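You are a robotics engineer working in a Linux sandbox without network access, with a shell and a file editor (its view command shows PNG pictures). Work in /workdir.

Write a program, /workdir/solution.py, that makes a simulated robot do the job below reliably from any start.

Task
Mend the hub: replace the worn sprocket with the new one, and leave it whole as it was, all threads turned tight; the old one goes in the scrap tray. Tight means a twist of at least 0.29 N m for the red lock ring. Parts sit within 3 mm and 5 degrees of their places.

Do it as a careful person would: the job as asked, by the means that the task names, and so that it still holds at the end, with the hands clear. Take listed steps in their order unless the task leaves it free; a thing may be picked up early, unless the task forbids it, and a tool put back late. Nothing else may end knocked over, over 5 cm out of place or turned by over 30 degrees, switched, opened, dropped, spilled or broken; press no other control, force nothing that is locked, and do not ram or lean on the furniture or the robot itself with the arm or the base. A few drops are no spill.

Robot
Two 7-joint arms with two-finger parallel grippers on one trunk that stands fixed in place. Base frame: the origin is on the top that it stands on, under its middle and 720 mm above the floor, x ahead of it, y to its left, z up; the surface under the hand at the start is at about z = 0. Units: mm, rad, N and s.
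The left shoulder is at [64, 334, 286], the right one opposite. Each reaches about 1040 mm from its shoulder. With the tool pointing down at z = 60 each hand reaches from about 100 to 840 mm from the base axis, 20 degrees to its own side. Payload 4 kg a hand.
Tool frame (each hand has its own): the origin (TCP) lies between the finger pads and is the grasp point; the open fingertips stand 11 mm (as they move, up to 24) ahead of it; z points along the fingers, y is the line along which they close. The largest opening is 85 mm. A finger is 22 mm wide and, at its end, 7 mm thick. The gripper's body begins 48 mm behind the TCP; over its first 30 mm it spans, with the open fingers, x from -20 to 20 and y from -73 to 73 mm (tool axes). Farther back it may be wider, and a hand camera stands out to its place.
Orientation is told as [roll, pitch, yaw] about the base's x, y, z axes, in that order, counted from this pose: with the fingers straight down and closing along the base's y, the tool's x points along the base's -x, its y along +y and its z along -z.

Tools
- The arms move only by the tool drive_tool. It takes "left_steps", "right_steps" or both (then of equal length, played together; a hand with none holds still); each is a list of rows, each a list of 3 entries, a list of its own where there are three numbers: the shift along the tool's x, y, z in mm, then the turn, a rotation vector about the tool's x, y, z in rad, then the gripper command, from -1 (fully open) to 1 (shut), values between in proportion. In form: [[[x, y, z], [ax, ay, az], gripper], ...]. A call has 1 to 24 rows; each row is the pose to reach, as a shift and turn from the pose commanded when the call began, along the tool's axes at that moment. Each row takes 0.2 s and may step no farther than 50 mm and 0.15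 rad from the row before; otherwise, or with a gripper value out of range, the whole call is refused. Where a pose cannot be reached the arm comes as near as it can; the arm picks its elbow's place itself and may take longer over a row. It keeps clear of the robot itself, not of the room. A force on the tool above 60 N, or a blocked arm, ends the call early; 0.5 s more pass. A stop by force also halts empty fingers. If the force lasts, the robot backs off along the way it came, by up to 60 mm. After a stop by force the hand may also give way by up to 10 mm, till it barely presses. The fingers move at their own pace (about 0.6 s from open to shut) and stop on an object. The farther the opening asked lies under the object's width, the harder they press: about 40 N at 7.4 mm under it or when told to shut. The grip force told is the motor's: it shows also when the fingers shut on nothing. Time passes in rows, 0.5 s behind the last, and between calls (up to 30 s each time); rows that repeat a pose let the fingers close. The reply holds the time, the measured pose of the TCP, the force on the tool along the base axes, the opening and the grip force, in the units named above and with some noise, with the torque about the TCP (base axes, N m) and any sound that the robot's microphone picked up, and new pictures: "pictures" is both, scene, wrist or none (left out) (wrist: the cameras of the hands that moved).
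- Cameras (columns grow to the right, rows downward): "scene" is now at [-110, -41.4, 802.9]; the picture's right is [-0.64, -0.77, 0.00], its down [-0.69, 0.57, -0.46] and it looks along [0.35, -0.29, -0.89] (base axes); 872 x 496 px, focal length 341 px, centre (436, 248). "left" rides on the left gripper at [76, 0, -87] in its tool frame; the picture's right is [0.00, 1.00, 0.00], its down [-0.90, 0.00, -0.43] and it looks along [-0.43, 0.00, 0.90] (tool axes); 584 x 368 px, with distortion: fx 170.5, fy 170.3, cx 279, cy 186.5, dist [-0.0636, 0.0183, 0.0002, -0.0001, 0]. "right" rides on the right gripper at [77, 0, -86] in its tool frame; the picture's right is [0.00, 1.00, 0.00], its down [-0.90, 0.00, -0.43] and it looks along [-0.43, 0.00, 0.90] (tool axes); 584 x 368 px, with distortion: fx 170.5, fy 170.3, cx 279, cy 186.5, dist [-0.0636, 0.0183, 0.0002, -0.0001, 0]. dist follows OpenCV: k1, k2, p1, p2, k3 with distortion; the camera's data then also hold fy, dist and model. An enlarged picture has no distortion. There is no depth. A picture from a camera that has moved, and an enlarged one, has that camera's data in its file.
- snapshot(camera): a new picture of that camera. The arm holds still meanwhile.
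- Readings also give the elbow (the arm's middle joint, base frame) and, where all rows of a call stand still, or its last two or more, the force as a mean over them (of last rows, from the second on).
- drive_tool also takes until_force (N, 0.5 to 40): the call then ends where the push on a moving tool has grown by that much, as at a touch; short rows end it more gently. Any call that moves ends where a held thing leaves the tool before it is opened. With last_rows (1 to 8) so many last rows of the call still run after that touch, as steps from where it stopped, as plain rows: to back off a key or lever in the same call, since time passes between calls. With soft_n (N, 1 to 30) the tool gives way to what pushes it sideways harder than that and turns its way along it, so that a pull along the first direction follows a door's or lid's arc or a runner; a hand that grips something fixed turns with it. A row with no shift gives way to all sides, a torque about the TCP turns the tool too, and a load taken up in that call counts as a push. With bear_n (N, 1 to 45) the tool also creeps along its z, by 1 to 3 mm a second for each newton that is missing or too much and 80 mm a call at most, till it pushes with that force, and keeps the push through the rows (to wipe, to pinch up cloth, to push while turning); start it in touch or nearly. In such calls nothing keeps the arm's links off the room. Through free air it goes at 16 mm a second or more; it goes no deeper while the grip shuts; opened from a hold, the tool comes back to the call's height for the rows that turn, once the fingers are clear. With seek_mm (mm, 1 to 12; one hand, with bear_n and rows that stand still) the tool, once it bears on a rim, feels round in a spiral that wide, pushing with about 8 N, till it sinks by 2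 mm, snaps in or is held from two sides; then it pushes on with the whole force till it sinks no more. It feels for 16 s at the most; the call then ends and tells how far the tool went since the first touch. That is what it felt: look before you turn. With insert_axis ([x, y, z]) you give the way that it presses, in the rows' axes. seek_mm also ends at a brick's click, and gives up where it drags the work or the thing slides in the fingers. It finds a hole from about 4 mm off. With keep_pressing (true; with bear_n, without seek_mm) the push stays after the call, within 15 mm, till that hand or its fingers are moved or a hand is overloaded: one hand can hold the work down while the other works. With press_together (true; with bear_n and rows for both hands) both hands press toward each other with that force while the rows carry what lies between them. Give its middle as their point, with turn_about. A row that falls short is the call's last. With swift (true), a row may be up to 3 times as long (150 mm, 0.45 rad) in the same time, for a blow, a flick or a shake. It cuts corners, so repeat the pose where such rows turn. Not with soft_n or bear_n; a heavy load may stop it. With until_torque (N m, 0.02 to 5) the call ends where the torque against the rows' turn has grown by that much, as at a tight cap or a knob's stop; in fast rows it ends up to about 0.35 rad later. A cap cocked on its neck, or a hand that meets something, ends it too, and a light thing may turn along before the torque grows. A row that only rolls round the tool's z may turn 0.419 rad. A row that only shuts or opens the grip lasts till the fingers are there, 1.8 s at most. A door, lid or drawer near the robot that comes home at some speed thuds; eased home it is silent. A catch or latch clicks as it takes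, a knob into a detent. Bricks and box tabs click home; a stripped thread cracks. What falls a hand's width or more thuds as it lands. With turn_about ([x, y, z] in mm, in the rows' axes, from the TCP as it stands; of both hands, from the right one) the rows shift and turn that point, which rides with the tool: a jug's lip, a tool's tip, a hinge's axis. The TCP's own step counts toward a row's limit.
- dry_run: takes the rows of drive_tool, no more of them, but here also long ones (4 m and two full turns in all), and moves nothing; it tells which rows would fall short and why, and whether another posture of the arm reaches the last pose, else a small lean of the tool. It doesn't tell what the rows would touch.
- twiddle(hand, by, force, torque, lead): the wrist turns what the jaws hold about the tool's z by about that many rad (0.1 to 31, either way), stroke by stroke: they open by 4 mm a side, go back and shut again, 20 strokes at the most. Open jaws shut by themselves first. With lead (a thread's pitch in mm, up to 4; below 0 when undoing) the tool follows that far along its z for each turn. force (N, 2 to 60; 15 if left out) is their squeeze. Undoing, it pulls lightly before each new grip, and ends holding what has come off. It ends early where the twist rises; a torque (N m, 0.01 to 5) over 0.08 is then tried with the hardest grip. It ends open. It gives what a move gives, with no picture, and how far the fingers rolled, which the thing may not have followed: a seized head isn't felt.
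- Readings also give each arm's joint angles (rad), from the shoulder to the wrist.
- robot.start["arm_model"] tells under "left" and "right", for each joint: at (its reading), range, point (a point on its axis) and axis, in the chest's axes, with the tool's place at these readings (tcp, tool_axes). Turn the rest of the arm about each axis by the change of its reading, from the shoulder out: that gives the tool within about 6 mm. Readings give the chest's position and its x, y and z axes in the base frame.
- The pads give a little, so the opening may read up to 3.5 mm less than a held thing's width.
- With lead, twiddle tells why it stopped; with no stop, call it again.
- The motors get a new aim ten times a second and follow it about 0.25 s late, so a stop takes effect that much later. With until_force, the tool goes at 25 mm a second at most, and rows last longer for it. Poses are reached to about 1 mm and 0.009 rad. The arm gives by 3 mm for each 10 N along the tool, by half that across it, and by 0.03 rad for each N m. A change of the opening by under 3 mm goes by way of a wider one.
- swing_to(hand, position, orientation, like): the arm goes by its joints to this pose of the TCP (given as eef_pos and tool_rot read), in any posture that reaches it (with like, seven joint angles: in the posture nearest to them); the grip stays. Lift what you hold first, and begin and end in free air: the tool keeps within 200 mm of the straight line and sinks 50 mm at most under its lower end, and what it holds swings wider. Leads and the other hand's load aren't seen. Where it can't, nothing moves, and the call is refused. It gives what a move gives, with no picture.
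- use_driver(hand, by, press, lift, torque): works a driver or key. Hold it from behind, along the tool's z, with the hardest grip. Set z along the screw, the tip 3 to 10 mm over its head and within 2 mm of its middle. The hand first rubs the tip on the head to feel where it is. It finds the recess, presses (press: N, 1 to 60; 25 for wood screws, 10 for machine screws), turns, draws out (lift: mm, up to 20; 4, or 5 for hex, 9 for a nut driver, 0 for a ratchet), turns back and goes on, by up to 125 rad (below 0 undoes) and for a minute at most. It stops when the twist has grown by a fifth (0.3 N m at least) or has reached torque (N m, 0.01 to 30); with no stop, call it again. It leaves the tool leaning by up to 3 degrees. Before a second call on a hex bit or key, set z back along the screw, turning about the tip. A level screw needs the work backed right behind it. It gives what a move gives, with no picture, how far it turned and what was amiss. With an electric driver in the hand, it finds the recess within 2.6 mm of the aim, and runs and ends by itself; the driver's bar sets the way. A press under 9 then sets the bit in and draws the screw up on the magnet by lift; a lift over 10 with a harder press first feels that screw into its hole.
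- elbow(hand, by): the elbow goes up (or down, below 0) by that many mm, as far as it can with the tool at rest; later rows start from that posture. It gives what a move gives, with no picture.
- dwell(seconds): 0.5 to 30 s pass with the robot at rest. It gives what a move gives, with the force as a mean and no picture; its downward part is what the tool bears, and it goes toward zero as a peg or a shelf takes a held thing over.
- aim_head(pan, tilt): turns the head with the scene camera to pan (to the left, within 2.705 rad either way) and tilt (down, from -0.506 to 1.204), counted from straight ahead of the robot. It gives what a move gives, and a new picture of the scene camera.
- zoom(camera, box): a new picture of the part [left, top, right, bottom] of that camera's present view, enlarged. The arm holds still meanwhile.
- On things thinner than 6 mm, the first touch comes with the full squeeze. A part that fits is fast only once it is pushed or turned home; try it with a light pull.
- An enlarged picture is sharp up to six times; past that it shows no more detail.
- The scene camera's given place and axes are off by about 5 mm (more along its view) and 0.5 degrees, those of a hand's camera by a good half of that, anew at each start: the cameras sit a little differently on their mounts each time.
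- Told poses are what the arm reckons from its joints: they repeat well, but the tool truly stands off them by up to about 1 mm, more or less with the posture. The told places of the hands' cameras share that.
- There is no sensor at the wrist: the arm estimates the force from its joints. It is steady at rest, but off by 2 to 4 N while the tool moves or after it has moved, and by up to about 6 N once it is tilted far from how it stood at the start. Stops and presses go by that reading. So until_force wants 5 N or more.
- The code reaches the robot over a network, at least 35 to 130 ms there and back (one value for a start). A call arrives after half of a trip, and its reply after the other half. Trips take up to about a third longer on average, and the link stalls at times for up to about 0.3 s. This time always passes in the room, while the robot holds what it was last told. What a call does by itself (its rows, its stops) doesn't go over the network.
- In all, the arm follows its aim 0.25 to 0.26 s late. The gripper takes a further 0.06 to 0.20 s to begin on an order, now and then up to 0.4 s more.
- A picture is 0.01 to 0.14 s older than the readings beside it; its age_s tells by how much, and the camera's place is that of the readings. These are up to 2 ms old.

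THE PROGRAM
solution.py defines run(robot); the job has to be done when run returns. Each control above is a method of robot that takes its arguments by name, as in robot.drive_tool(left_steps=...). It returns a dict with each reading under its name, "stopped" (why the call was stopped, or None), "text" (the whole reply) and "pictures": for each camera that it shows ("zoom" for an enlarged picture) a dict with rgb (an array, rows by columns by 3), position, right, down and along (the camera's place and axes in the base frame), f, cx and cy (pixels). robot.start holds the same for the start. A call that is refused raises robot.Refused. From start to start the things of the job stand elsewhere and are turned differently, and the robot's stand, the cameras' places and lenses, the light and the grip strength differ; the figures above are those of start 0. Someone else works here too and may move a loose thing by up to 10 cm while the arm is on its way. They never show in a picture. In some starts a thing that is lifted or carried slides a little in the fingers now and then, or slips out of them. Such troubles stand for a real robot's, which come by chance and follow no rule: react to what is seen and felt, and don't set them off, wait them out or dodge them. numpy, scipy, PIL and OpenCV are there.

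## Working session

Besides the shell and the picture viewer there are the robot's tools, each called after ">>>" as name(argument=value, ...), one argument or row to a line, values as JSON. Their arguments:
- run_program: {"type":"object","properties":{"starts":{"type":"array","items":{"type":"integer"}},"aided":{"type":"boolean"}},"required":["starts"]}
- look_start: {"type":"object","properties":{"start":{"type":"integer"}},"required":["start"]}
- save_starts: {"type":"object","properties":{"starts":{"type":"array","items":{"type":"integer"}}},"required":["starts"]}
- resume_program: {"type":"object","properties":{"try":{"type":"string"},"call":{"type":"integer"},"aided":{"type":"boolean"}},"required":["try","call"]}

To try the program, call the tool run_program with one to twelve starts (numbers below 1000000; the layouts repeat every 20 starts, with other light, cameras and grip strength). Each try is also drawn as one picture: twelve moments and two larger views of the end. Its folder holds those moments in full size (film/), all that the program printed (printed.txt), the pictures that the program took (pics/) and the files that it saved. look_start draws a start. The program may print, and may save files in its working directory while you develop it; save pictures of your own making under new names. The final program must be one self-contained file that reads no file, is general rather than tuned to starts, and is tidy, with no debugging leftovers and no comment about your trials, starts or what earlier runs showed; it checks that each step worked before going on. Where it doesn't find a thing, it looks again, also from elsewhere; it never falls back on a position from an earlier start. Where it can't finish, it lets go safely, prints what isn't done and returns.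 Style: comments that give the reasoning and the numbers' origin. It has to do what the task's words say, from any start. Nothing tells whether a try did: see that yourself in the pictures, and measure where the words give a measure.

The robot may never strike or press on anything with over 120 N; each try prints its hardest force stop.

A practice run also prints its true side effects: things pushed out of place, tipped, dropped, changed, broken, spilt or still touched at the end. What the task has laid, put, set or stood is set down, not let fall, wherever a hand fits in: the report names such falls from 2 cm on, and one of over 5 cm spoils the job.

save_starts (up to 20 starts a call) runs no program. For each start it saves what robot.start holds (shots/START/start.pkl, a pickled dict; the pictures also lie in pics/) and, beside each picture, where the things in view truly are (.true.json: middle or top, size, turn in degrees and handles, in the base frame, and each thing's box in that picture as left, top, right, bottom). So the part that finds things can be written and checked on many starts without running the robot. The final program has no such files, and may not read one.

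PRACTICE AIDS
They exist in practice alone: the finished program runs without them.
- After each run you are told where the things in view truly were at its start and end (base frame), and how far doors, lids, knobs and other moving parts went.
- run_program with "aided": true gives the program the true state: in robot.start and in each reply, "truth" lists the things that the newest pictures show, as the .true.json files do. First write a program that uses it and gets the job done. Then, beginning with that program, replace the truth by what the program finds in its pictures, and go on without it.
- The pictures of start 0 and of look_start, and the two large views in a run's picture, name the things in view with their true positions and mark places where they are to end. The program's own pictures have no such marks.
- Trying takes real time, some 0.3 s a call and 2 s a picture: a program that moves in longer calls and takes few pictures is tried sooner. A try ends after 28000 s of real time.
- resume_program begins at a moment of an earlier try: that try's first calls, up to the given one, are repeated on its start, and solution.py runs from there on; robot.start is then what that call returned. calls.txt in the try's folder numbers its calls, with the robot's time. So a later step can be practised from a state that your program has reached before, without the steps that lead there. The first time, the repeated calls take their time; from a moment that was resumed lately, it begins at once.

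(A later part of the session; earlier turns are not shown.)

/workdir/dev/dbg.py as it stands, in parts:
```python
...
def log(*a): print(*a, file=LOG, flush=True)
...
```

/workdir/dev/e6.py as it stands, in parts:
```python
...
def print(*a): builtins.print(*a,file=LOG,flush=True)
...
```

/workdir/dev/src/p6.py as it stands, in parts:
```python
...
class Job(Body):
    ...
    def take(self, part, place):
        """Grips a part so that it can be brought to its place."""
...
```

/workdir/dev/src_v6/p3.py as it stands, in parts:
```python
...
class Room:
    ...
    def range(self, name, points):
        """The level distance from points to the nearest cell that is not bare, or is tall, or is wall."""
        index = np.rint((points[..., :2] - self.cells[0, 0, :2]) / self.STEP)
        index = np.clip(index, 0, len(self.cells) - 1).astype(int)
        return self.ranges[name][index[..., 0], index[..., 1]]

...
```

>>> run_program(
  starts=[425,445,465,485,505,525,545,565,585,605,625,645],
)

```text
start 425: the program crashed; ended at 623 s after 319 calls; force stops 0; side effects: sp ring is still touched; picture: runs/038_start425/film.png
truly, at the start (base frame, mm): new sprocket middle [374.0, 547.0, 21.0], turned -156.0 degrees; black chain guard middle [290.0, 346.0, 67.0], turned -135.0 degrees; red lock ring middle [290.0, 346.0, 79.0], turned -135.0 degrees; worn sprocket middle [290.0, 346.0, 60.0], turned -135.0 degrees; scrap tray top [148.0, 163.0, 4.0], turned -135.0 degrees; sprocket rest middle [374.0, 547.0, 10.0], turned -156.0 degrees; leaflet middle [539.0, 255.0, 133.0], turned -134.0 degrees; scrap tray middle [148.0, 163.0, 13.0], turned -135.0 degrees
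truly, at the end (base frame, mm): new sprocket middle [290.0, 346.0, 60.0], turned 165.0 degrees; black chain guard middle [290.0, 347.0, 67.0], turned -135.0 degrees; red lock ring middle [286.0, -20.0, 49.0], turned -175.0 degrees; worn sprocket middle [148.0, 160.0, 6.0], turned -100.0 degrees; scrap tray top [148.0, 163.0, 4.0], turned -135.0 degrees; scrap tray middle [148.0, 163.0, 13.0], turned -135.0 degrees; leaflet middle [539.0, 255.0, 133.0], turned -134.0 degrees
turn step(*arguments)
  File "solution.py", line 1300, in fit_ring
    self.move(RING, "hub")
    ~~~~~~~~~^^^^^^^^^^^^^
  File "solution.py", line 1186, in move
    self.put(place)
    ~~~~~~~~^^^^^^^
  File "solution.py", line 1138, in put
    way = self.choose_way(place)
  File "solution.py", line 1437, in choose_way
    try: return _choose_way(self, place)
                ~~~~~~~~~~~^^^^^^^^^^^^^
  File "solution.py", line 1124, in choose_way
    raise Trouble(f"the {self.load.name} cannot be brought to the {place} in this grip")
<run_path>.Trouble: the lock ring cannot be brought to the hub in this grip

During handling of the above exception, another exception occurred:

Traceback (most recent call last):
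  File "solution.py", line 1393, in run
    job.insist(*steps[0][1:])
    ~~~~~~~~~~^^^^^^^^^^^^^^^
  File "solution.py", line 1373, in insist
    self.let_go()
    ~~~~~~~~~~~^^
  File "solution.py", line 1321, in let_go
    self.put("bench")
    ~~~~~~~~^^^^^^^^^
  File "solution.py", line 1139, in put
    if self.carry(way[1], step=5, until_force=25):
       ~~~~~~~~~~^^^^^^^^^^^^^^^^^^^^^^^^^^^^^^^^
  File "solution.py", line 1089, in carry
    return self.drive(*(at @ inverse(self.held) for at in poses), **options)
           ~~~~~~~~~~^^^^^^^^^^^^^^^^^^^^^^^^^^^^^^^^^^^^^^^^^^^^^^^^^^^^^^^
  File "solution.py", line 803, in drive
    return any(self.play([six(inverse(self.aim) @ tool) for tool in way[first:first + 24]], **options)
  File "solution.py", line 803, in <genexpr>
    return any(self.play([six(inverse(self.aim) @ tool) for tool in way[first:first + 24]], **options)
               ~~~~~~~~~^^^^^^^^^^^^^^^^^^^^^^^^^^^^^^^^^^^^^^^^^^^^^^^^^^^^^^^^^^^^^^^^^^^^^^^^^^^^^^
  File "solution.py", line 785, in play
    stop = self.call("drive_tool", **self.rows(moves), **options)["stopped"]
           ~~~~~~~~~^^^^^^^^^^^^^^^^^^^^^^^^^^^^^^^^^^^^^^^^^^^^^
  File "solution.py", line 766, in call
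    trace(self, control, arguments, reply)  #DBG
    ~~~~~^^^^^^^^^^^^^^^^^^^^^^^^^^^^^^^^^
  File "solution.py", line 1424, in trace
    if self.state['time'] > LIMIT: raise RuntimeError('watchdog')
                                   ^^^^^^^^^^^^^^^^^^^^^^^^^^^^^^
RuntimeError: watchdog

start 445: the program ran to its end; ended at 565 s after 302 calls; force stops 0; side effects: none; picture: runs/038_start445/film.png
truly, at the start (base frame, mm): new sprocket middle [374.0, 547.0, 21.0], turned -156.0 degrees; black chain guard middle [290.0, 346.0, 67.0], turned -135.0 degrees; red lock ring middle [290.0, 346.0, 79.0], turned -135.0 degrees; worn sprocket middle [290.0, 346.0, 60.0], turned -135.0 degrees; scrap tray top [148.0, 163.0, 4.0], turned -135.0 degrees; leaflet middle [539.0, 255.0, 133.0], turned -134.0 degrees; scrap tray middle [148.0, 163.0, 13.0], turned -135.0 degrees; sprocket rest middle [374.0, 547.0, 10.0], turned -156.0 degrees
truly, at the end (base frame, mm): new sprocket middle [290.0, 346.0, 60.0], turned 165.0 degrees; black chain guard middle [290.0, 346.0, 67.0], turned -135.0 degrees; red lock ring middle [290.0, 346.0, 79.0], turned -75.0 degrees; worn sprocket middle [147.0, 160.0, 6.0], turned -100.0 degrees; scrap tray top [148.0, 163.0, 4.0], turned -135.0 degrees
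Trying again: stopped in row 8 (left hand): the held thing left the tool; the commanded pose is now the measured one.
Trying again: the chain guard has been moved.
Trying again: the chain guard cannot be brought to the hub in this grip.
The hub is mended; its lock ring bore a twist of 0.71 N m.
time 565

start 465: the program ran to its end; ended at 482 s after 273 calls; force stops 0; side effects: none; picture: runs/038_start465/film.png
truly, at the start (base frame, mm): new sprocket middle [374.0, 547.0, 21.0], turned -156.0 degrees; black chain guard middle [290.0, 347.0, 67.0], turned -135.0 degrees; red lock ring middle [290.0, 347.0, 79.0], turned -135.0 degrees; worn sprocket middle [290.0, 347.0, 60.0], turned -135.0 degrees; scrap tray top [148.0, 163.0, 4.0], turned -135.0 degrees; sprocket rest middle [374.0, 547.0, 10.0], turned -156.0 degrees; leaflet middle [539.0, 255.0, 133.0], turned -134.0 degrees; scrap tray middle [148.0, 163.0, 13.0], turned -135.0 degrees
truly, at the end (base frame, mm): new sprocket middle [290.0, 347.0, 60.0], turned 165.0 degrees; black chain guard middle [290.0, 347.0, 67.0], turned -135.0 degrees; red lock ring middle [290.0, 347.0, 79.0], turned -99.0 degrees; worn sprocket middle [149.0, 160.0, 6.0], turned -100.0 degrees; scrap tray top [148.0, 163.0, 4.0], turned -135.0 degrees
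Trying again: the worn sprocket does not come free.
Trying again: the lock ring has been moved.
The hub is mended; its lock ring bore a twist of 0.77 N m.
time 482

start 485: the program crashed; ended at 621 s after 326 calls; force stops 0; side effects: none; picture: runs/038_start485/film.png
truly, at the start (base frame, mm): new sprocket middle [374.0, 547.0, 21.0], turned -156.0 degrees; black chain guard middle [290.0, 347.0, 67.0], turned -135.0 degrees; red lock ring middle [290.0, 347.0, 79.0], turned -135.0 degrees; worn sprocket middle [290.0, 347.0, 60.0], turned -135.0 degrees; scrap tray top [148.0, 163.0, 4.0], turned -135.0 degrees; sprocket rest middle [374.0, 547.0, 10.0], turned -156.0 degrees; leaflet middle [539.0, 255.0, 133.0], turned -134.0 degrees; scrap tray middle [148.0, 163.0, 13.0], turned -135.0 degrees
truly, at the end (base frame, mm): new sprocket middle [290.0, 347.0, 60.0], turned 165.0 degrees; black chain guard middle [289.0, 347.0, 67.0], turned -135.0 degrees; red lock ring middle [298.0, -18.0, 8.0], turned -86.0 degrees; worn sprocket middle [154.0, 169.0, 6.0], turned -101.0 degrees; scrap tray top [148.0, 163.0, 4.0], turned -135.0 degrees; scrap tray middle [148.0, 163.0, 13.0], turned -135.0 degrees; leaflet middle [539.0, 255.0, 133.0], turned -134.0 degrees
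t to the hub in this grip.
Traceback (most recent call last):
  File "solution.py", line 1369, in insist
    return step(*arguments)
  File "solution.py", line 1300, in fit_ring
    self.move(RING, "hub")
    ~~~~~~~~~^^^^^^^^^^^^^
  File "solution.py", line 1186, in move
    self.put(place)
    ~~~~~~~~^^^^^^^
  File "solution.py", line 1138, in put
    way = self.choose_way(place)
  File "solution.py", line 1437, in choose_way
    try: return _choose_way(self, place)
                ~~~~~~~~~~~^^^^^^^^^^^^^
  File "solution.py", line 1124, in choose_way
    raise Trouble(f"the {self.load.name} cannot be brought to the {place} in this grip")
<run_path>.Trouble: the lock ring cannot be brought to the hub in this grip

During handling of the above exception, another exception occurred:

Traceback (most recent call last):
  File "solution.py", line 1393, in run
    job.insist(*steps[0][1:])
    ~~~~~~~~~~^^^^^^^^^^^^^^^
  File "solution.py", line 1373, in insist
    self.let_go()
    ~~~~~~~~~~~^^
  File "solution.py", line 1321, in let_go
    self.put("bench")
    ~~~~~~~~^^^^^^^^^
  File "solution.py", line 1158, in put
    return self.release()
           ~~~~~~~~~~~~^^
  File "solution.py", line 1166, in release
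    self.drive(raised(self.aim, 18), step=6)
    ~~~~~~~~~~^^^^^^^^^^^^^^^^^^^^^^^^^^^^^^
  File "solution.py", line 803, in drive
    return any(self.play([six(inverse(self.aim) @ tool) for tool in way[first:first + 24]], **options)
  File "solution.py", line 803, in <genexpr>
    return any(self.play([six(inverse(self.aim) @ tool) for tool in way[first:first + 24]], **options)
               ~~~~~~~~~^^^^^^^^^^^^^^^^^^^^^^^^^^^^^^^^^^^^^^^^^^^^^^^^^^^^^^^^^^^^^^^^^^^^^^^^^^^^^^
  File "solution.py", line 785, in play
    stop = self.call("drive_tool", **self.rows(moves), **options)["stopped"]
           ~~~~~~~~~^^^^^^^^^^^^^^^^^^^^^^^^^^^^^^^^^^^^^^^^^^^^^
  File "solution.py", line 766, in call
    trace(self, control, arguments, reply)  #DBG
    ~~~~~^^^^^^^^^^^^^^^^^^^^^^^^^^^^^^^^^
  File "solution.py", line 1424, in trace
    if self.state['time'] > LIMIT: raise RuntimeError('watchdog')
                                   ^^^^^^^^^^^^^^^^^^^^^^^^^^^^^^
RuntimeError: watchdog

start 505: the program ran to its end; ended at 488 s after 276 calls; force stops 0; side effects: none; picture: runs/038_start505/film.png
truly, at the start (base frame, mm): new sprocket middle [374.0, 547.0, 21.0], turned -156.0 degrees; black chain guard middle [290.0, 347.0, 67.0], turned -135.0 degrees; red lock ring middle [290.0, 347.0, 79.0], turned -135.0 degrees; worn sprocket middle [290.0, 347.0, 60.0], turned -135.0 degrees; scrap tray top [148.0, 163.0, 4.0], turned -135.0 degrees; sprocket rest middle [374.0, 547.0, 10.0], turned -156.0 degrees; leaflet middle [539.0, 255.0, 133.0], turned -134.0 degrees; scrap tray middle [148.0, 163.0, 13.0], turned -135.0 degrees
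truly, at the end (base frame, mm): new sprocket middle [290.0, 347.0, 60.0], turned 164.0 degrees; black chain guard middle [290.0, 347.0, 67.0], turned -135.0 degrees; red lock ring middle [290.0, 347.0, 79.0], turned -68.0 degrees; worn sprocket middle [148.0, 160.0, 6.0], turned -100.0 degrees; scrap tray top [148.0, 163.0, 4.0], turned -135.0 degrees
Trying again: the worn sprocket does not come free.
Trying again: the worn sprocket does not come free.
The hub is mended; its lock ring bore a twist of 0.71 N m.
time 488

start 525: the program ran to its end; ended at 458 s after 250 calls; force stops 0; side effects: none; picture: runs/038_start525/film.png
truly, at the start (base frame, mm): new sprocket middle [374.0, 547.0, 21.0], turned -156.0 degrees; black chain guard middle [290.0, 347.0, 67.0], turned -135.0 degrees; red lock ring middle [290.0, 347.0, 79.0], turned -135.0 degrees; worn sprocket middle [290.0, 347.0, 60.0], turned -135.0 degrees; scrap tray top [148.0, 163.0, 4.0], turned -135.0 degrees; leaflet middle [539.0, 255.0, 133.0], turned -134.0 degrees; sprocket rest middle [374.0, 547.0, 10.0], turned -156.0 degrees; scrap tray middle [148.0, 163.0, 13.0], turned -135.0 degrees
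truly, at the end (base frame, mm): new sprocket middle [290.0, 347.0, 60.0], turned 165.0 degrees; black chain guard middle [290.0, 346.0, 67.0], turned -135.0 degrees; red lock ring middle [290.0, 347.0, 79.0], turned -98.0 degrees; worn sprocket middle [150.0, 161.0, 6.0], turned -100.0 degrees; scrap tray top [148.0, 163.0, 4.0], turned -135.0 degrees
The hub is mended; its lock ring bore a twist of 0.66 N m.
time 458

start 545: the program ran to its end; ended at 487 s after 264 calls; force stops 0; side effects: none; picture: runs/038_start545/film.png
truly, at the start (base frame, mm): new sprocket middle [374.0, 547.0, 21.0], turned -156.0 degrees; black chain guard middle [290.0, 346.0, 67.0], turned -135.0 degrees; red lock ring middle [290.0, 346.0, 79.0], turned -135.0 degrees; worn sprocket middle [290.0, 346.0, 60.0], turned -135.0 degrees; scrap tray top [148.0, 163.0, 4.0], turned -135.0 degrees; leaflet middle [539.0, 255.0, 133.0], turned -134.0 degrees; sprocket rest middle [374.0, 547.0, 10.0], turned -156.0 degrees; scrap tray middle [148.0, 163.0, 13.0], turned -135.0 degrees
truly, at the end (base frame, mm): new sprocket middle [290.0, 347.0, 60.0], turned 165.0 degrees; black chain guard middle [290.0, 346.0, 67.0], turned -135.0 degrees; red lock ring middle [290.0, 346.0, 79.0], turned -103.0 degrees; worn sprocket middle [149.0, 164.0, 6.0], turned -100.0 degrees; scrap tray top [148.0, 163.0, 4.0], turned -135.0 degrees
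Trying again: the chain guard has been moved.
The hub is mended; its lock ring bore a twist of 0.75 N m.
time 487

start 565: the program ran to its end; ended at 491 s after 270 calls; force stops 0; side effects: none; picture: runs/038_start565/film.png
truly, at the start (base frame, mm): new sprocket middle [374.0, 547.0, 21.0], turned -156.0 degrees; black chain guard middle [290.0, 347.0, 67.0], turned -135.0 degrees; red lock ring middle [290.0, 347.0, 79.0], turned -135.0 degrees; worn sprocket middle [290.0, 347.0, 60.0], turned -135.0 degrees; scrap tray top [148.0, 163.0, 4.0], turned -135.0 degrees; sprocket rest middle [374.0, 547.0, 10.0], turned -156.0 degrees; leaflet middle [539.0, 255.0, 133.0], turned -134.0 degrees; scrap tray middle [148.0, 163.0, 13.0], turned -135.0 degrees
truly, at the end (base frame, mm): new sprocket middle [290.0, 347.0, 60.0], turned 165.0 degrees; black chain guard middle [290.0, 346.0, 67.0], turned -135.0 degrees; red lock ring middle [290.0, 347.0, 79.0], turned -98.0 degrees; worn sprocket middle [147.0, 159.0, 6.0], turned -100.0 degrees; scrap tray top [148.0, 163.0, 4.0], turned -135.0 degrees
Trying again: stopped in row 9 (right hand): the held thing left the tool; the commanded pose is now the measured one.
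Trying again: the chain guard has been moved.
The hub is mended; its lock ring bore a twist of 0.71 N m.
time 491

start 585: the program ran to its end; ended at 458 s after 249 calls; force stops 0; side effects: none; picture: runs/038_start585/film.png
truly, at the start (base frame, mm): new sprocket middle [374.0, 547.0, 21.0], turned -156.0 degrees; black chain guard middle [290.0, 347.0, 67.0], turned -135.0 degrees; red lock ring middle [290.0, 347.0, 79.0], turned -135.0 degrees; worn sprocket middle [290.0, 347.0, 60.0], turned -135.0 degrees; scrap tray top [148.0, 163.0, 4.0], turned -135.0 degrees; sprocket rest middle [374.0, 547.0, 10.0], turned -156.0 degrees; leaflet middle [539.0, 255.0, 133.0], turned -134.0 degrees; scrap tray middle [148.0, 163.0, 13.0], turned -135.0 degrees
truly, at the end (base frame, mm): new sprocket middle [290.0, 347.0, 60.0], turned 165.0 degrees; black chain guard middle [290.0, 346.0, 67.0], turned -135.0 degrees; red lock ring middle [290.0, 347.0, 79.0], turned -101.0 degrees; worn sprocket middle [148.0, 162.0, 6.0], turned -100.0 degrees; scrap tray top [148.0, 163.0, 4.0], turned -135.0 degrees
The hub is mended; its lock ring bore a twist of 0.68 N m.
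time 458

start 605: the program ran to its end; ended at 596 s after 320 calls; force stops 0; side effects: none; picture: runs/038_start605/film.png
truly, at the start (base frame, mm): new sprocket middle [374.0, 547.0, 21.0], turned -156.0 degrees; black chain guard middle [290.0, 347.0, 67.0], turned -135.0 degrees; red lock ring middle [290.0, 347.0, 79.0], turned -135.0 degrees; worn sprocket middle [290.0, 347.0, 60.0], turned -135.0 degrees; scrap tray top [148.0, 163.0, 4.0], turned -135.0 degrees; leaflet middle [539.0, 255.0, 133.0], turned -134.0 degrees; sprocket rest middle [374.0, 547.0, 10.0], turned -156.0 degrees; scrap tray middle [148.0, 163.0, 13.0], turned -135.0 degrees
truly, at the end (base frame, mm): new sprocket middle [290.0, 347.0, 60.0], turned 165.0 degrees; black chain guard middle [290.0, 347.0, 67.0], turned -135.0 degrees; red lock ring middle [290.0, 347.0, 79.0], turned -108.0 degrees; worn sprocket middle [148.0, 159.0, 6.0], turned -100.0 degrees; scrap tray top [148.0, 163.0, 4.0], turned -135.0 degrees
Trying again: stopped in row 9 (left hand): the held thing left the tool; the commanded pose is now the measured one.
Trying again: stopped in row 9 (right hand): the held thing left the tool; the commanded pose is now the measured one.
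Trying again: stopped in row 8 (left hand): the held thing left the tool; the commanded pose is now the measured one.
The hub is mended; its lock ring bore a twist of 0.68 N m.
time 596

start 625: the program ran to its end; ended at 456 s after 243 calls; force stops 0; side effects: none; picture: runs/038_start625/film.png
truly, at the start (base frame, mm): new sprocket middle [374.0, 547.0, 21.0], turned -156.0 degrees; black chain guard middle [290.0, 347.0, 67.0], turned -135.0 degrees; red lock ring middle [290.0, 347.0, 79.0], turned -135.0 degrees; worn sprocket middle [290.0, 347.0, 60.0], turned -135.0 degrees; scrap tray top [148.0, 163.0, 4.0], turned -135.0 degrees; sprocket rest middle [374.0, 547.0, 10.0], turned -156.0 degrees; leaflet middle [539.0, 255.0, 133.0], turned -134.0 degrees; scrap tray middle [148.0, 163.0, 13.0], turned -135.0 degrees
truly, at the end (base frame, mm): new sprocket middle [290.0, 347.0, 60.0], turned 165.0 degrees; black chain guard middle [290.0, 347.0, 67.0], turned -135.0 degrees; red lock ring middle [290.0, 347.0, 79.0], turned -72.0 degrees; worn sprocket middle [147.0, 162.0, 6.0], turned -100.0 degrees; scrap tray top [148.0, 163.0, 4.0], turned -135.0 degrees
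The hub is mended; its lock ring bore a twist of 0.73 N m.
time 456

start 645: the program crashed; ended at 621 s after 350 calls; force stops 0; side effects: none; picture: runs/038_start645/film.png
truly, at the start (base frame, mm): new sprocket middle [374.0, 547.0, 21.0], turned -156.0 degrees; black chain guard middle [290.0, 347.0, 67.0], turned -135.0 degrees; red lock ring middle [290.0, 347.0, 79.0], turned -135.0 degrees; worn sprocket middle [290.0, 347.0, 60.0], turned -135.0 degrees; scrap tray top [148.0, 163.0, 4.0], turned -135.0 degrees; sprocket rest middle [374.0, 547.0, 10.0], turned -156.0 degrees; leaflet middle [539.0, 255.0, 133.0], turned -134.0 degrees; scrap tray middle [148.0, 163.0, 13.0], turned -135.0 degrees
truly, at the end (base frame, mm): new sprocket middle [290.0, 346.0, 60.0], turned 165.0 degrees; black chain guard middle [290.0, 346.0, 67.0], turned -135.0 degrees; red lock ring middle [290.0, 347.0, 79.0], turned -97.0 degrees; worn sprocket middle [146.0, 161.0, 6.0], turned -100.0 degrees; scrap tray top [148.0, 163.0, 4.0], turned -135.0 degrees; sprocket rest middle [374.0, 547.0, 10.0], turned -156.0 degrees; scrap tray middle [148.0, 163.0, 13.0], turned -135.0 degrees; leaflet middle [539.0, 255.0, 133.0], turned -134.0 degrees
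Trying again: stopped in row 9 (right hand): the held thing left the tool; the commanded pose is now the measured one.
Trying again: stopped in row 9 (right hand): the held thing left the tool; the commanded pose is now the measured one.
Trying again: stopped in row 9 (right hand): the held thing left the tool; the commanded pose is now the measured one.
Trying again: stopped in row 9 (right hand): the held thing left the tool; the commanded pose is now the measured one.
Trying again: stopped in row 9 (right hand): the held thing left the tool; the commanded pose is now the measured one.
Trying again: stopped in row 9 (right hand): the held thing left the tool; the commanded pose is now the measured one.
Trying again: the arm falls short of a pose.
Traceback (most recent call last):
  File "solution.py", line 1393, in run
    job.insist(*steps[0][1:])
    ~~~~~~~~~~^^^^^^^^^^^^^^^
  File "solution.py", line 1369, in insist
    return step(*arguments)
  File "solution.py", line 1305, in fit_ring
    self.tighten()
    ~~~~~~~~~~~~^^
  File "solution.py", line 1264, in tighten
    for _ in self.strokes(1, 10):
             ~~~~~~~~~~~~^^^^^^^
  File "solution.py", line 1215, in strokes
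    self.roll(-self.rolled_since(first, sense))
    ~~~~~~~~~^^^^^^^^^^^^^^^^^^^^^^^^^^^^^^^^^^
  File "solution.py", line 809, in roll
    self.play(np.outer(np.arange(1, count + 1) * angle / count, [0, 0, pitch / (2 * math.pi), 0, 0, 1]))
    ~~~~~~~~~^^^^^^^^^^^^^^^^^^^^^^^^^^^^^^^^^^^^^^^^^^^^^^^^^^^^^^^^^^^^^^^^^^^^^^^^^^^^^^^^^^^^^^^^^^^
  File "solution.py", line 785, in play
    stop = self.call("drive_tool", **self.rows(moves), **options)["stopped"]
           ~~~~~~~~~^^^^^^^^^^^^^^^^^^^^^^^^^^^^^^^^^^^^^^^^^^^^^
  File "solution.py", line 766, in call
    trace(self, control, arguments, reply)  #DBG
    ~~~~~^^^^^^^^^^^^^^^^^^^^^^^^^^^^^^^^^
  File "solution.py", line 1424, in trace
    if self.state['time'] > LIMIT: raise RuntimeError('watchdog')
                                   ^^^^^^^^^^^^^^^^^^^^^^^^^^^^^^
RuntimeError: watchdog
```

```bash
cd /workdir/runs; grep -E '^(STEP|take|way|TROUBLE|load|width|down)|left the tool' 038_start645/log.txt | cut -c1-210 | sed -n '1,200p' | grep -v 'width lock' | head -70; ls 038_start425/*.pkl
```

```text
STEP find the parts
STEP bring the lock ring to the bench
way bench [482.3 712.8  16. ] yaw 0.0 tilt [0. 0.] 1.4959143667011383
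load lock ring [292.  346.5 114. ] yaw -0.5 tilt [0.1 0. ] slid [ 1.04  0.01 -0.77 -0.01  0.05 -0.  ] 
load lock ring [482.2 712.2  55.3] yaw -0.0 tilt [ 0.2 -0.1] slid [ 0.17  0.15  0.61  0.22 -0.02 -0.  ] 
down [483.3 712.   15.7] yaw -0.1 tilt [ 0.  -0.2] over goal -0.3
STEP bring the chain guard to the bench
take chain guard left [311.3 366.9  84.9] yaw -134.8 tilt [-20.2 -20.3] -0.5 1
width chain guard 72.0
way bench [642.3 692.8   9. ] yaw 140.0 tilt [0. 0.] 1.4815101331795035
load chain guard [291.4 346.4 107.2] yaw 45.1 tilt [-0.2  0.3] slid [ 0.38 -0.34 -0.12 -0.01 -0.16 -0.05] 
load chain guard [644.7 690.2  48.2] yaw 140.0 tilt [-0.4  0. ] slid [-1.47  0.19  0.17 -0.12 -0.08  0.14] 
down [643.  691.7   9.8] yaw 140.1 tilt [-0.4  0.3] over goal 0.8
STEP bring the worn sprocket to the tray
take worn sprocket right [271.6 327.2  76.9] yaw 45.0 tilt [20.2 20.3] -1.0 1
width worn sprocket 68.0
way tray [147.  158.9   8. ] yaw 80.0 tilt [0. 0.] 0.5560493704058104
   #112 225.7 drive 9 r [268.9, 328.8, 120.3] [0.002, 0.527, -2.358] F [0.2, -0.5, -1.7] Tz -0.06 w 0.0 21.5 [ 1.02  0.95 -0.74  1.38  1.27  0.9  -1.42] stopped in row 9 (right hand): the held thing left the to
TROUBLE stopped in row 9 (right hand): the held thing left the tool; the commanded pose is now the measured one
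take worn sprocket right [269.  327.   76.9] yaw 45.0 tilt [20.3 20.3] -1.0 1
width worn sprocket 68.0
way tray [147.  158.9   8. ] yaw 80.0 tilt [0. 0.] 1.079654784493405
   #129 247.0 drive 9 r [271.2, 329.6, 121.2] [-0.002, 0.544, -2.353] F [0.5, 1.1, -2.1] Tz -0.21 w 2.0 2.5 [ 0.96  1.   -0.87  1.39  1.4   0.98 -1.47] stopped in row 9 (right hand): the held thing left the too
TROUBLE stopped in row 9 (right hand): the held thing left the tool; the commanded pose is now the measured one
take worn sprocket right [268.9 327.3  76.9] yaw 44.8 tilt [20.3 20.2] -1.0 1
width worn sprocket 68.0
way tray [147.  158.9   8. ] yaw 80.0 tilt [0. 0.] 1.6454945882585614
   #146 267.6 drive 9 r [267.4, 328.8, 114.9] [-0.014, 0.522, -2.366] F [0.3, -0.5, -2.0] Tz 0.14 w 0.0 7.5 [ 0.96  1.   -0.87  1.38  1.38  0.97 -1.46] stopped in row 9 (right hand): the held thing left the too
TROUBLE stopped in row 9 (right hand): the held thing left the tool; the commanded pose is now the measured one
take worn sprocket right [271.9 327.   76.9] yaw 45.3 tilt [20.1 20.4] -1.0 1
width worn sprocket 68.0
way tray [147.  158.9   8. ] yaw 80.0 tilt [0. 0.] 2.362785598765737
   #166 306.2 drive 9 r [270.6, 330.5, 122.7] [-0.002, 0.539, -2.351] F [0.9, 1.1, -1.3] Tz -0.23 w 0.0 20.5 [ 1.01  0.94 -0.73  1.39  1.29  0.89 -1.43] stopped in row 9 (right hand): the held thing left the to
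TROUBLE stopped in row 9 (right hand): the held thing left the tool; the commanded pose is now the measured one
take worn sprocket right [268.7 327.4  76.9] yaw 45.0 tilt [20.3 20.3] -1.0 1
width worn sprocket 68.0
way tray [147.  158.9   8. ] yaw 80.0 tilt [0. 0.] 2.8537460888784802
   #183 328.3 drive 9 r [270.6, 329.3, 121.0] [-0.007, 0.529, -2.361] F [1.3, -0.9, -1.8] Tz 0.06 w 0.0 22.0 [ 0.96  1.   -0.88  1.38  1.38  0.98 -1.45] stopped in row 9 (right hand): the held thing left the to
TROUBLE stopped in row 9 (right hand): the held thing left the tool; the commanded pose is now the measured one
take worn sprocket right [268.9 327.2  76.9] yaw 45.3 tilt [20.2 20.3] -1.0 1
width worn sprocket 68.0
way tray [147.  158.9   8. ] yaw 80.0 tilt [0. 0.] 3.4950595366587485
   #200 349.7 drive 9 r [270.2, 329.6, 121.8] [0.0, 0.541, -2.354] F [0.4, 0.3, -1.6] Tz -0.09 w 0.0 2.8 [ 0.96  1.   -0.88  1.39  1.4   0.99 -1.47] stopped in row 9 (right hand): the held thing left the tool; 
TROUBLE stopped in row 9 (right hand): the held thing left the tool; the commanded pose is now the measured one
take worn sprocket right [271.4 327.3  76.9] yaw 45.1 tilt [20.2 20.3] -1.0 1
width worn sprocket 68.0
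way tray [147.  158.9   8. ] yaw 80.0 tilt [0. 0.] 4.163495078883226
load worn sprocket [287.4 346.6  97.3] yaw 44.5 tilt [7.6 6.6] slid [-0.29 -0.3  -4.98  0.51  9.76 -0.18] 
load worn sprocket [145.8 160.7  47.2] yaw 79.3 tilt [-0.2  0.7] slid [ 0.78  0.02  3.3  -0.18  0.53 -0.09] 
down [145.5 160.9  11.4] yaw 79.8 tilt [ 0.1 -0.3] over goal 3.4
STEP bring the new sprocket to the hub
take new sprocket left [378.  575.9  37.9] yaw -96.1 tilt [ -3.1 -28.5] -0.5 1
width new sprocket 68.0
way hub [291.  346.6  62. ] yaw -15.0 tilt [0. 0.] 0.10160469626677786
load new sprocket [376.5 547.5  45. ] yaw 24.3 tilt [2.  0.7] slid [1.76 0.12 1.08 0.23 2.12 0.43] 
load new sprocket [291.5 345.7 102.1] yaw -15.1 tilt [0.  0.1] slid [ 0.16  0.42 -0.24  0.    0.07  0.02] 
down [290.9 346.3  63.9] yaw -15.0 tilt [ 0.4 -0. ] over goal 1.9
STEP bring the chain guard to the hub
take chain guard left [621.  710.6  22.9] yaw -40.0 tilt [ 21.9 -18.4] -0.5 1
TROUBLE the arm falls short of a pose
take chain guard left [588.6 728.4  22.9] yaw 16.6 tilt [27.4  8.2] -1.0 1
width chain guard 72.0
way hub [291.  346.6  71. ] yaw 45.0 tilt [0. 0.] 0.7943624600654219
load chain guard [616.7 736.5  49.6] yaw 136.7 tilt [ 0.  -0.2] slid [-0.67 -0.35  0.27 -0.19 -0.14  0.08] 
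load chain guard [292.1 347.1 106.7] yaw 45.3 tilt [0.3 0.1] slid [ 1.25 -0.   -0.16  0.18 -0.01 -0.02] 
down [291.5 345.9  71.3] yaw 45.2 tilt [-0.   0.2] over goal 0.3
STEP screw the lock ring on tight
take lock ring left [483.3 712.4  25. ] yaw -180.0 tilt [0. 0.] 0.0 1
way hub [291.  346.6  93. ] yaw -15.0 tilt [0. 0.] 0.7526108243447627
load lock ring [484.  712.2  55.4] yaw -0.0 tilt [-0.1 -0. ] slid [ 0.5  -0.17 -0.35 -0.09 -0.13  0.  ] 
038_start425/state_01_take_ring_bench.pkl
038_start425/state_02_take_guard_bench.pkl
038_start425/state_03_take_worn_tray.pkl
038_start425/state_04_take_worn_tray.pkl
038_start425/state_05_take_worn_tray.pkl
038_start425/state_06_take_worn_tray.pkl
038_start425/state_07_take_new_hub.pkl
038_start425/state_08_take_guard_hub.pkl
038_start425/state_09_take_guard_hub.pkl
038_start425/state_10_take_ring_hub.pkl
038_start425/state_11_noway_hub.pkl
038_start425/state_12_take_ring_hub.pkl
038_start425/state_13_take_ring_hub.pkl
038_start425/state_14_noway_hub.pkl
038_start425/state_15_take_ring_hub.pkl
038_start425/state_16_noway_hub.pkl
```

```bash
cd /workdir/runs; for s in 505 465; do echo == $s; grep -B14 -A8 'TROUBLE the worn sprocket does not come free' 038_start$s/log.txt | cut -c1-230 | head -60; done
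```

```text
== 505
   #103 217.0 drive 2 r [269.4, 327.4, 160.0] [0.002, 0.528, -2.362] F [0.1, -1.2, -1.1] Tz 0.08 w 79.6 0.0   
   #104 zoom right
  fit worn sprocket [288.8 346.5  62. ] yaw 44.9 tilt [-0.  -0.1] share 0.90 rival 0.37
measure right worn sprocket [288.8 346.5  62. ] yaw 44.9 tilt [0. 0.] 
   #105 218.2 drive 2 r [269.6, 328.0, 107.5] [0.004, 0.528, -2.356] F [-0.9, 1.1, 1.1] Tz -0.14 w 79.6 0.1   
   #106 zoom right
  fit worn sprocket [289.1 346.2  62.1] yaw 44.9 tilt [ 0.1 -0.1] share 0.78 rival 0.33
measure right worn sprocket [289.1 346.2  62. ] yaw 44.9 tilt [0. 0.] 
   #107 219.4 drive 2 r [269.8, 327.1, 84.2] [0.005, 0.525, -2.353] F [-1.1, -0.5, -0.8] Tz 0.08 w 79.6 0.2   
   #108 220.6 drive 3 r [269.9, 327.5, 77.2] [0.005, 0.525, -2.353] F [-2.3, -0.3, -0.9] Tz 0.01 w 79.6 0.1   
   #109 222.3 drive 2 r [271.2, 327.7, 79.0] [0.0, 0.531, -2.356] F [0.7, 2.4, 3.2] Tz -0.16 w 68.0 33.5   
width worn sprocket 68.0
way tray [149.1 161.9   8. ] yaw 80.0 tilt [0. 0.] 0.5482298933626187
   #111 224.9 drive 9 r [273.0, 329.9, 98.3] [0.007, 0.524, -2.346] F [-0.8, 0.7, -2.9] Tz 0.0 w 68.0 33.7 [ 1.02  0.98 -0.72  1.38  1.31  0.88 -1.44] stopped in row 9 (right hand): the force on the tool changed by as much as was 
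TROUBLE the worn sprocket does not come free
way bench [ 199.4 -120.4    4. ] yaw -60.0 tilt [0. 0.] 3.6485584158310225
   #113 228.4 drive 5 r [274.4, 333.7, 131.5] [-0.011, 0.548, -2.356] F [-0.3, 0.5, 1.6] Tz -0.13 w 0.0 24.3  stopped in row 5 (right hand): the held thing left the tool; the commanded pose is now the 
   #114 230.0 drive 2 r [273.9, 333.7, 130.5] [-0.011, 0.55, -2.353] F [0.5, -0.7, 0.4] Tz 0.01 w 79.6 0.0   
   #115 231.7 drive 3 r [274.1, 333.2, 158.9] [-0.011, 0.55, -2.355] F [0.7, 1.0, 0.6] Tz 0.16 w 79.6 0.1   
   #116 232.5 drive 1 r [273.8, 333.3, 158.4] [-0.011, 0.55, -2.353] F [0.6, 0.7, 0.7] Tz 0.16 w 79.6 0.0   
   #117 zoom right
  fit worn sprocket [280.8 349.9 123.5] yaw 98.2 tilt [ 3.  12.5] share 0.18 rival 0.14
   #118 snapshot right
--
   #122 241.7 drive 2 r [269.5, 327.6, 160.1] [0.003, 0.524, -2.36] F [0.4, -0.8, 0.4] Tz 0.09 w 79.6 0.0   
   #123 zoom right
  fit worn sprocket [289.2 346.4  62. ] yaw 44.8 tilt [ 0.2 -0.1] share 0.92 rival 0.39
measure right worn sprocket [289.2 346.4  62. ] yaw 44.8 tilt [0. 0.] 
   #124 242.9 drive 2 r [269.8, 326.9, 106.8] [0.003, 0.525, -2.358] F [-0.4, 0.8, 0.9] Tz 0.13 w 79.6 0.1   
   #125 zoom right
  fit worn sprocket [289.1 346.2  62.4] yaw 44.9 tilt [-0.3  0.1] share 0.78 rival 0.37
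measure right worn sprocket [289.1 346.2  62. ] yaw 44.9 tilt [0. 0.] 
   #126 244.1 drive 2 r [269.5, 326.3, 83.7] [0.002, 0.523, -2.36] F [-1.4, 0.4, 0.5] Tz -0.08 w 79.6 0.0   
   #127 245.1 drive 2 r [269.7, 326.5, 76.3] [0.003, 0.523, -2.358] F [-1.1, -0.3, 0.0] Tz 0.08 w 79.6 0.1   
   #128 247.0 drive 2 r [271.2, 327.6, 79.2] [-0.002, 0.531, -2.356] F [-0.3, 2.8, 2.1] Tz -0.1 w 68.0 33.6   
width worn sprocket 68.0
way tray [149.1 161.9   8. ] yaw 80.0 tilt [0. 0.] 1.00725635464868
   #130 249.6 drive 9 r [273.1, 330.7, 105.2] [-0.003, 0.532, -2.351] F [-0.6, -0.7, -0.3] Tz 0.13 w 47.5 0.1 [ 0.96  1.02 -0.86  1.39  1.41  0.96 -1.47] stopped in row 9 (right hand): the force on the tool changed by as much as w
TROUBLE the worn sprocket does not come free
   #131 251.4 drive 2 r [273.9, 330.1, 102.7] [-0.002, 0.527, -2.349] F [-0.2, -0.9, 0.8] Tz 0.19 w 79.6 0.1   
   #132 254.2 drive 6 r [273.5, 330.2, 157.6] [-0.002, 0.529, -2.351] F [-1.2, -1.8, -1.0] Tz 0.13 w 79.6 0.1   
   #133 255.0 drive 1 r [273.4, 330.2, 157.1] [-0.002, 0.527, -2.349] F [-0.7, -0.7, -1.6] Tz 0.11 w 79.6 0.1   
   #134 zoom right
  fit worn sprocket [288.7 346.2  61.8] yaw 44.8 tilt [-0.   0.1] share 0.91 rival 0.42
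measure right worn sprocket [288.7 346.2  62. ] yaw 44.8 tilt [0. 0.] 
take worn sprocket right [269.3 326.9  76.9] yaw 44.8 tilt [20.3 20.2] -1.0 1
travel [269.26 326.95 160.  ] (0, True, 160.0) [ 0.91  0.96 -1.    1.36  1.36  1.1  -1.39]
== 465
   #103 215.7 drive 2 r [271.0, 327.6, 160.0] [0.002, 0.522, -2.356] F [0.2, -1.3, -0.8] Tz 0.12 w 79.4 0.0   
   #104 zoom right
  fit worn sprocket [290.6 348.2  61.9] yaw 45.1 tilt [-0.4  0.1] share 0.90 rival 0.38
measure right worn sprocket [290.6 348.2  62. ] yaw 45.1 tilt [0. 0.] 
   #105 216.9 drive 2 r [270.9, 328.0, 107.1] [0.004, 0.524, -2.356] F [0.2, -1.2, -0.1] Tz 0.15 w 79.4 0.0   
   #106 zoom right
  fit worn sprocket [290.4 347.9  62.8] yaw 45.1 tilt [-1.7  0.4] share 0.79 rival 0.36
measure right worn sprocket [290.4 347.9  62. ] yaw 45.1 tilt [0. 0.] 
   #107 218.0 drive 2 r [270.6, 327.7, 83.7] [0.003, 0.522, -2.356] F [0.5, -0.2, -0.7] Tz 0.13 w 79.4 0.0   
   #108 219.3 drive 3 r [270.3, 327.7, 76.4] [0.003, 0.522, -2.356] F [0.0, -2.0, -1.5] Tz 0.24 w 79.4 0.0   
   #109 221.0 drive 2 r [271.1, 328.0, 78.3] [0.0, 0.524, -2.358] F [1.6, -1.0, 1.3] Tz 0.13 w 68.0 29.3   
width worn sprocket 68.0
way tray [144.8 162.4   8. ] yaw 80.0 tilt [0. 0.] 0.5885442934249386
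   #111 223.4 drive 9 r [272.8, 329.8, 97.4] [0.009, 0.518, -2.347] F [1.8, -1.5, -3.5] Tz 0.3 w 68.0 29.3 [ 1.02  0.99 -0.72  1.38  1.3   0.88 -1.44] stopped in row 9 (right hand): the force on the tool changed by as much as was 
TROUBLE the worn sprocket does not come free
way bench [ 195.5 -117.7    4. ] yaw -60.0 tilt [0. 0.] 3.779117790146329
   #113 226.7 drive 5 r [275.5, 332.6, 130.4] [-0.009, 0.546, -2.356] F [2.1, -1.4, -2.6] Tz 0.23 w 0.0 21.1  stopped in row 5 (right hand): the held thing left the tool; the commanded pose is now the 
   #114 228.3 drive 2 r [274.6, 332.6, 129.0] [-0.009, 0.546, -2.356] F [0.6, -1.2, -1.5] Tz 0.13 w 79.0 0.0   
   #115 230.0 drive 3 r [275.1, 332.4, 159.1] [-0.01, 0.546, -2.356] F [0.2, -0.1, -0.6] Tz -0.14 w 79.0 0.1   
   #116 230.8 drive 1 r [274.6, 332.5, 158.7] [-0.009, 0.546, -2.356] F [0.5, -0.4, -0.3] Tz -0.01 w 79.0 0.1   
   #117 zoom right
  fit worn sprocket [293.6 354.8 118.3] yaw 45.7 tilt [-10.1   8.6] share 0.17 rival 0.16
   #118 snapshot right
```

```bash
cd /workdir/dev; cat > t29.py <<'E'
import re,glob,collections,sys
tot=collections.Counter(); bad=collections.Counter(); who=collections.defaultdict(list)
for f in sorted(sum([glob.glob('/workdir/runs/%s_*/log.txt'%n) for n in sys.argv[1:]],[])):
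    L=open(f).read().split('\n'); part=None; step=''; take=''
    for i,l in enumerate(L):
        if l.startswith('STEP'): step=l
        if l.startswith('take'): take=l
        if l.startswith('width'): part=' '.join(l.split()[1:3]); wi=i
        if l.startswith('way') and i-wi<4:
            m=re.match(r'   #\d+ \S+ drive (\d+) (\w) \[([^\]]*)\]',L[wi-1]); z=float(m[3].split(',')[2])
            key=(part,'hub' if z>65 else 'low')
            nxt=L[i+1]; tot[key]+=1
            tilt=None
            for k in range(i+1,min(i+6,len(L))):
                mm=re.match(r'load .* slid \[([^\]]*)\]',L[k])
                if mm: v=list(map(float,mm[1].split())); tilt=(v[3]**2+v[4]**2)**.5; break
            kind='left' if 'left the tool' in nxt else 'force' if 'force on the tool' in nxt else 'tilt' if tilt and tilt>4 else None
            if kind: bad[key+(kind,)]+=1; who[key].append('%s%s%s:%s'%(f.split('/')[-2].replace('_start',':'),m[2],take.split()[-2],kind[0]))
for k in sorted(tot): print(k,tot[k],{b[2]:n for b,n in bad.items() if b[:2]==k},' '.join(who[k]))
E
python3 t29.py 024 025 026 031 032 034 035 038
```

```text
('chain guard', 'hub') 97 {'left': 4, 'tilt': 2} 024:242l0.0:l 025:36l0.0:l 026:22l0.0:t 034:336l0.0:t 035:345l-0.5:l 038:445l-0.5:l
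('chain guard', 'low') 115 {'left': 7, 'tilt': 2} 024:246l0.0:l 025:36l0.0:l 032:296l0.0:l 032:298l-0.5:l 034:334l-0.5:l 034:334l-1.0:l 034:338l0.5:t 035:337l0.0:t 038:425l-0.5:l
('lock ring', 'hub') 157 {'left': 2, 'tilt': 2} 034:336l0.0:l 035:336l0.0:t 035:336r0.0:l 035:336r0.0:t
('lock ring', 'low') 148 {'left': 8} 025:22l-0.5:l 026:24l0.0:l 031:280l0.0:l 031:281l0.0:l 031:289l0.0:l 034:337l0.0:l 034:337l0.0:l 035:334l0.0:l
('new sprocket', 'hub') 2 {} 
('new sprocket', 'low') 102 {'left': 5, 'tilt': 1} 024:242l-0.5:l 025:25l-0.5:t 031:289l0.0:l 034:333l0.5:l 035:337l0.0:l 035:346l-0.5:l
('worn sprocket', 'hub') 124 {'tilt': 32, 'left': 23, 'force': 6} 024:248l0.5:t 024:252l0.5:t 024:265r-1.0:t 025:24r1.0:l 025:25r-1.0:t 025:27r0.0:l 025:27l-0.5:l 025:27l-0.5:t 025:31l-0.5:t 025:35l0.5:t 025:36l0.0:f 025:36l0.0:t 025:38l0.5:l 026:23r-0.5:l 026:24l0.0:t 026:27l-0.5:l 026:27l-0.5:t 026:30l0.0:l 026:35l0.5:t 026:38l0.5:l 031:285r-1.0:t 031:287l-0.5:l 031:287l-0.5:t 031:295l0.5:t 032:292l0.5:l 032:292l-1.0:l 032:297l0.0:t 032:299l0.5:t 032:302l0.5:t 032:305r-1.0:l 032:305r-1.0:t 034:332l0.5:t 034:337l0.0:t 034:338l-1.0:t 035:334l0.5:t 035:336l0.0:t 035:345r-1.0:l 035:345r-1.0:t 038:425r-1.0:l 038:425r-1.0:f 038:425r-1.0:f 038:425r-1.0:t 038:445r-1.0:t 038:465r-1.0:f 038:465r-1.0:t 038:485r-1.0:l 038:485r-1.0:t 038:505r-1.0:f 038:505r-1.0:f 038:505r-1.0:t 038:565r-1.0:l 038:565r-1.0:t 038:605r-1.0:l 038:605r-1.0:t 038:645r-1.0:l 038:645r-1.0:l 038:645r-1.0:l 038:645r-1.0:l 038:645r-1.0:l 038:645r-1.0:l 038:645r-1.0:t
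('worn sprocket', 'low') 5 {} 
```

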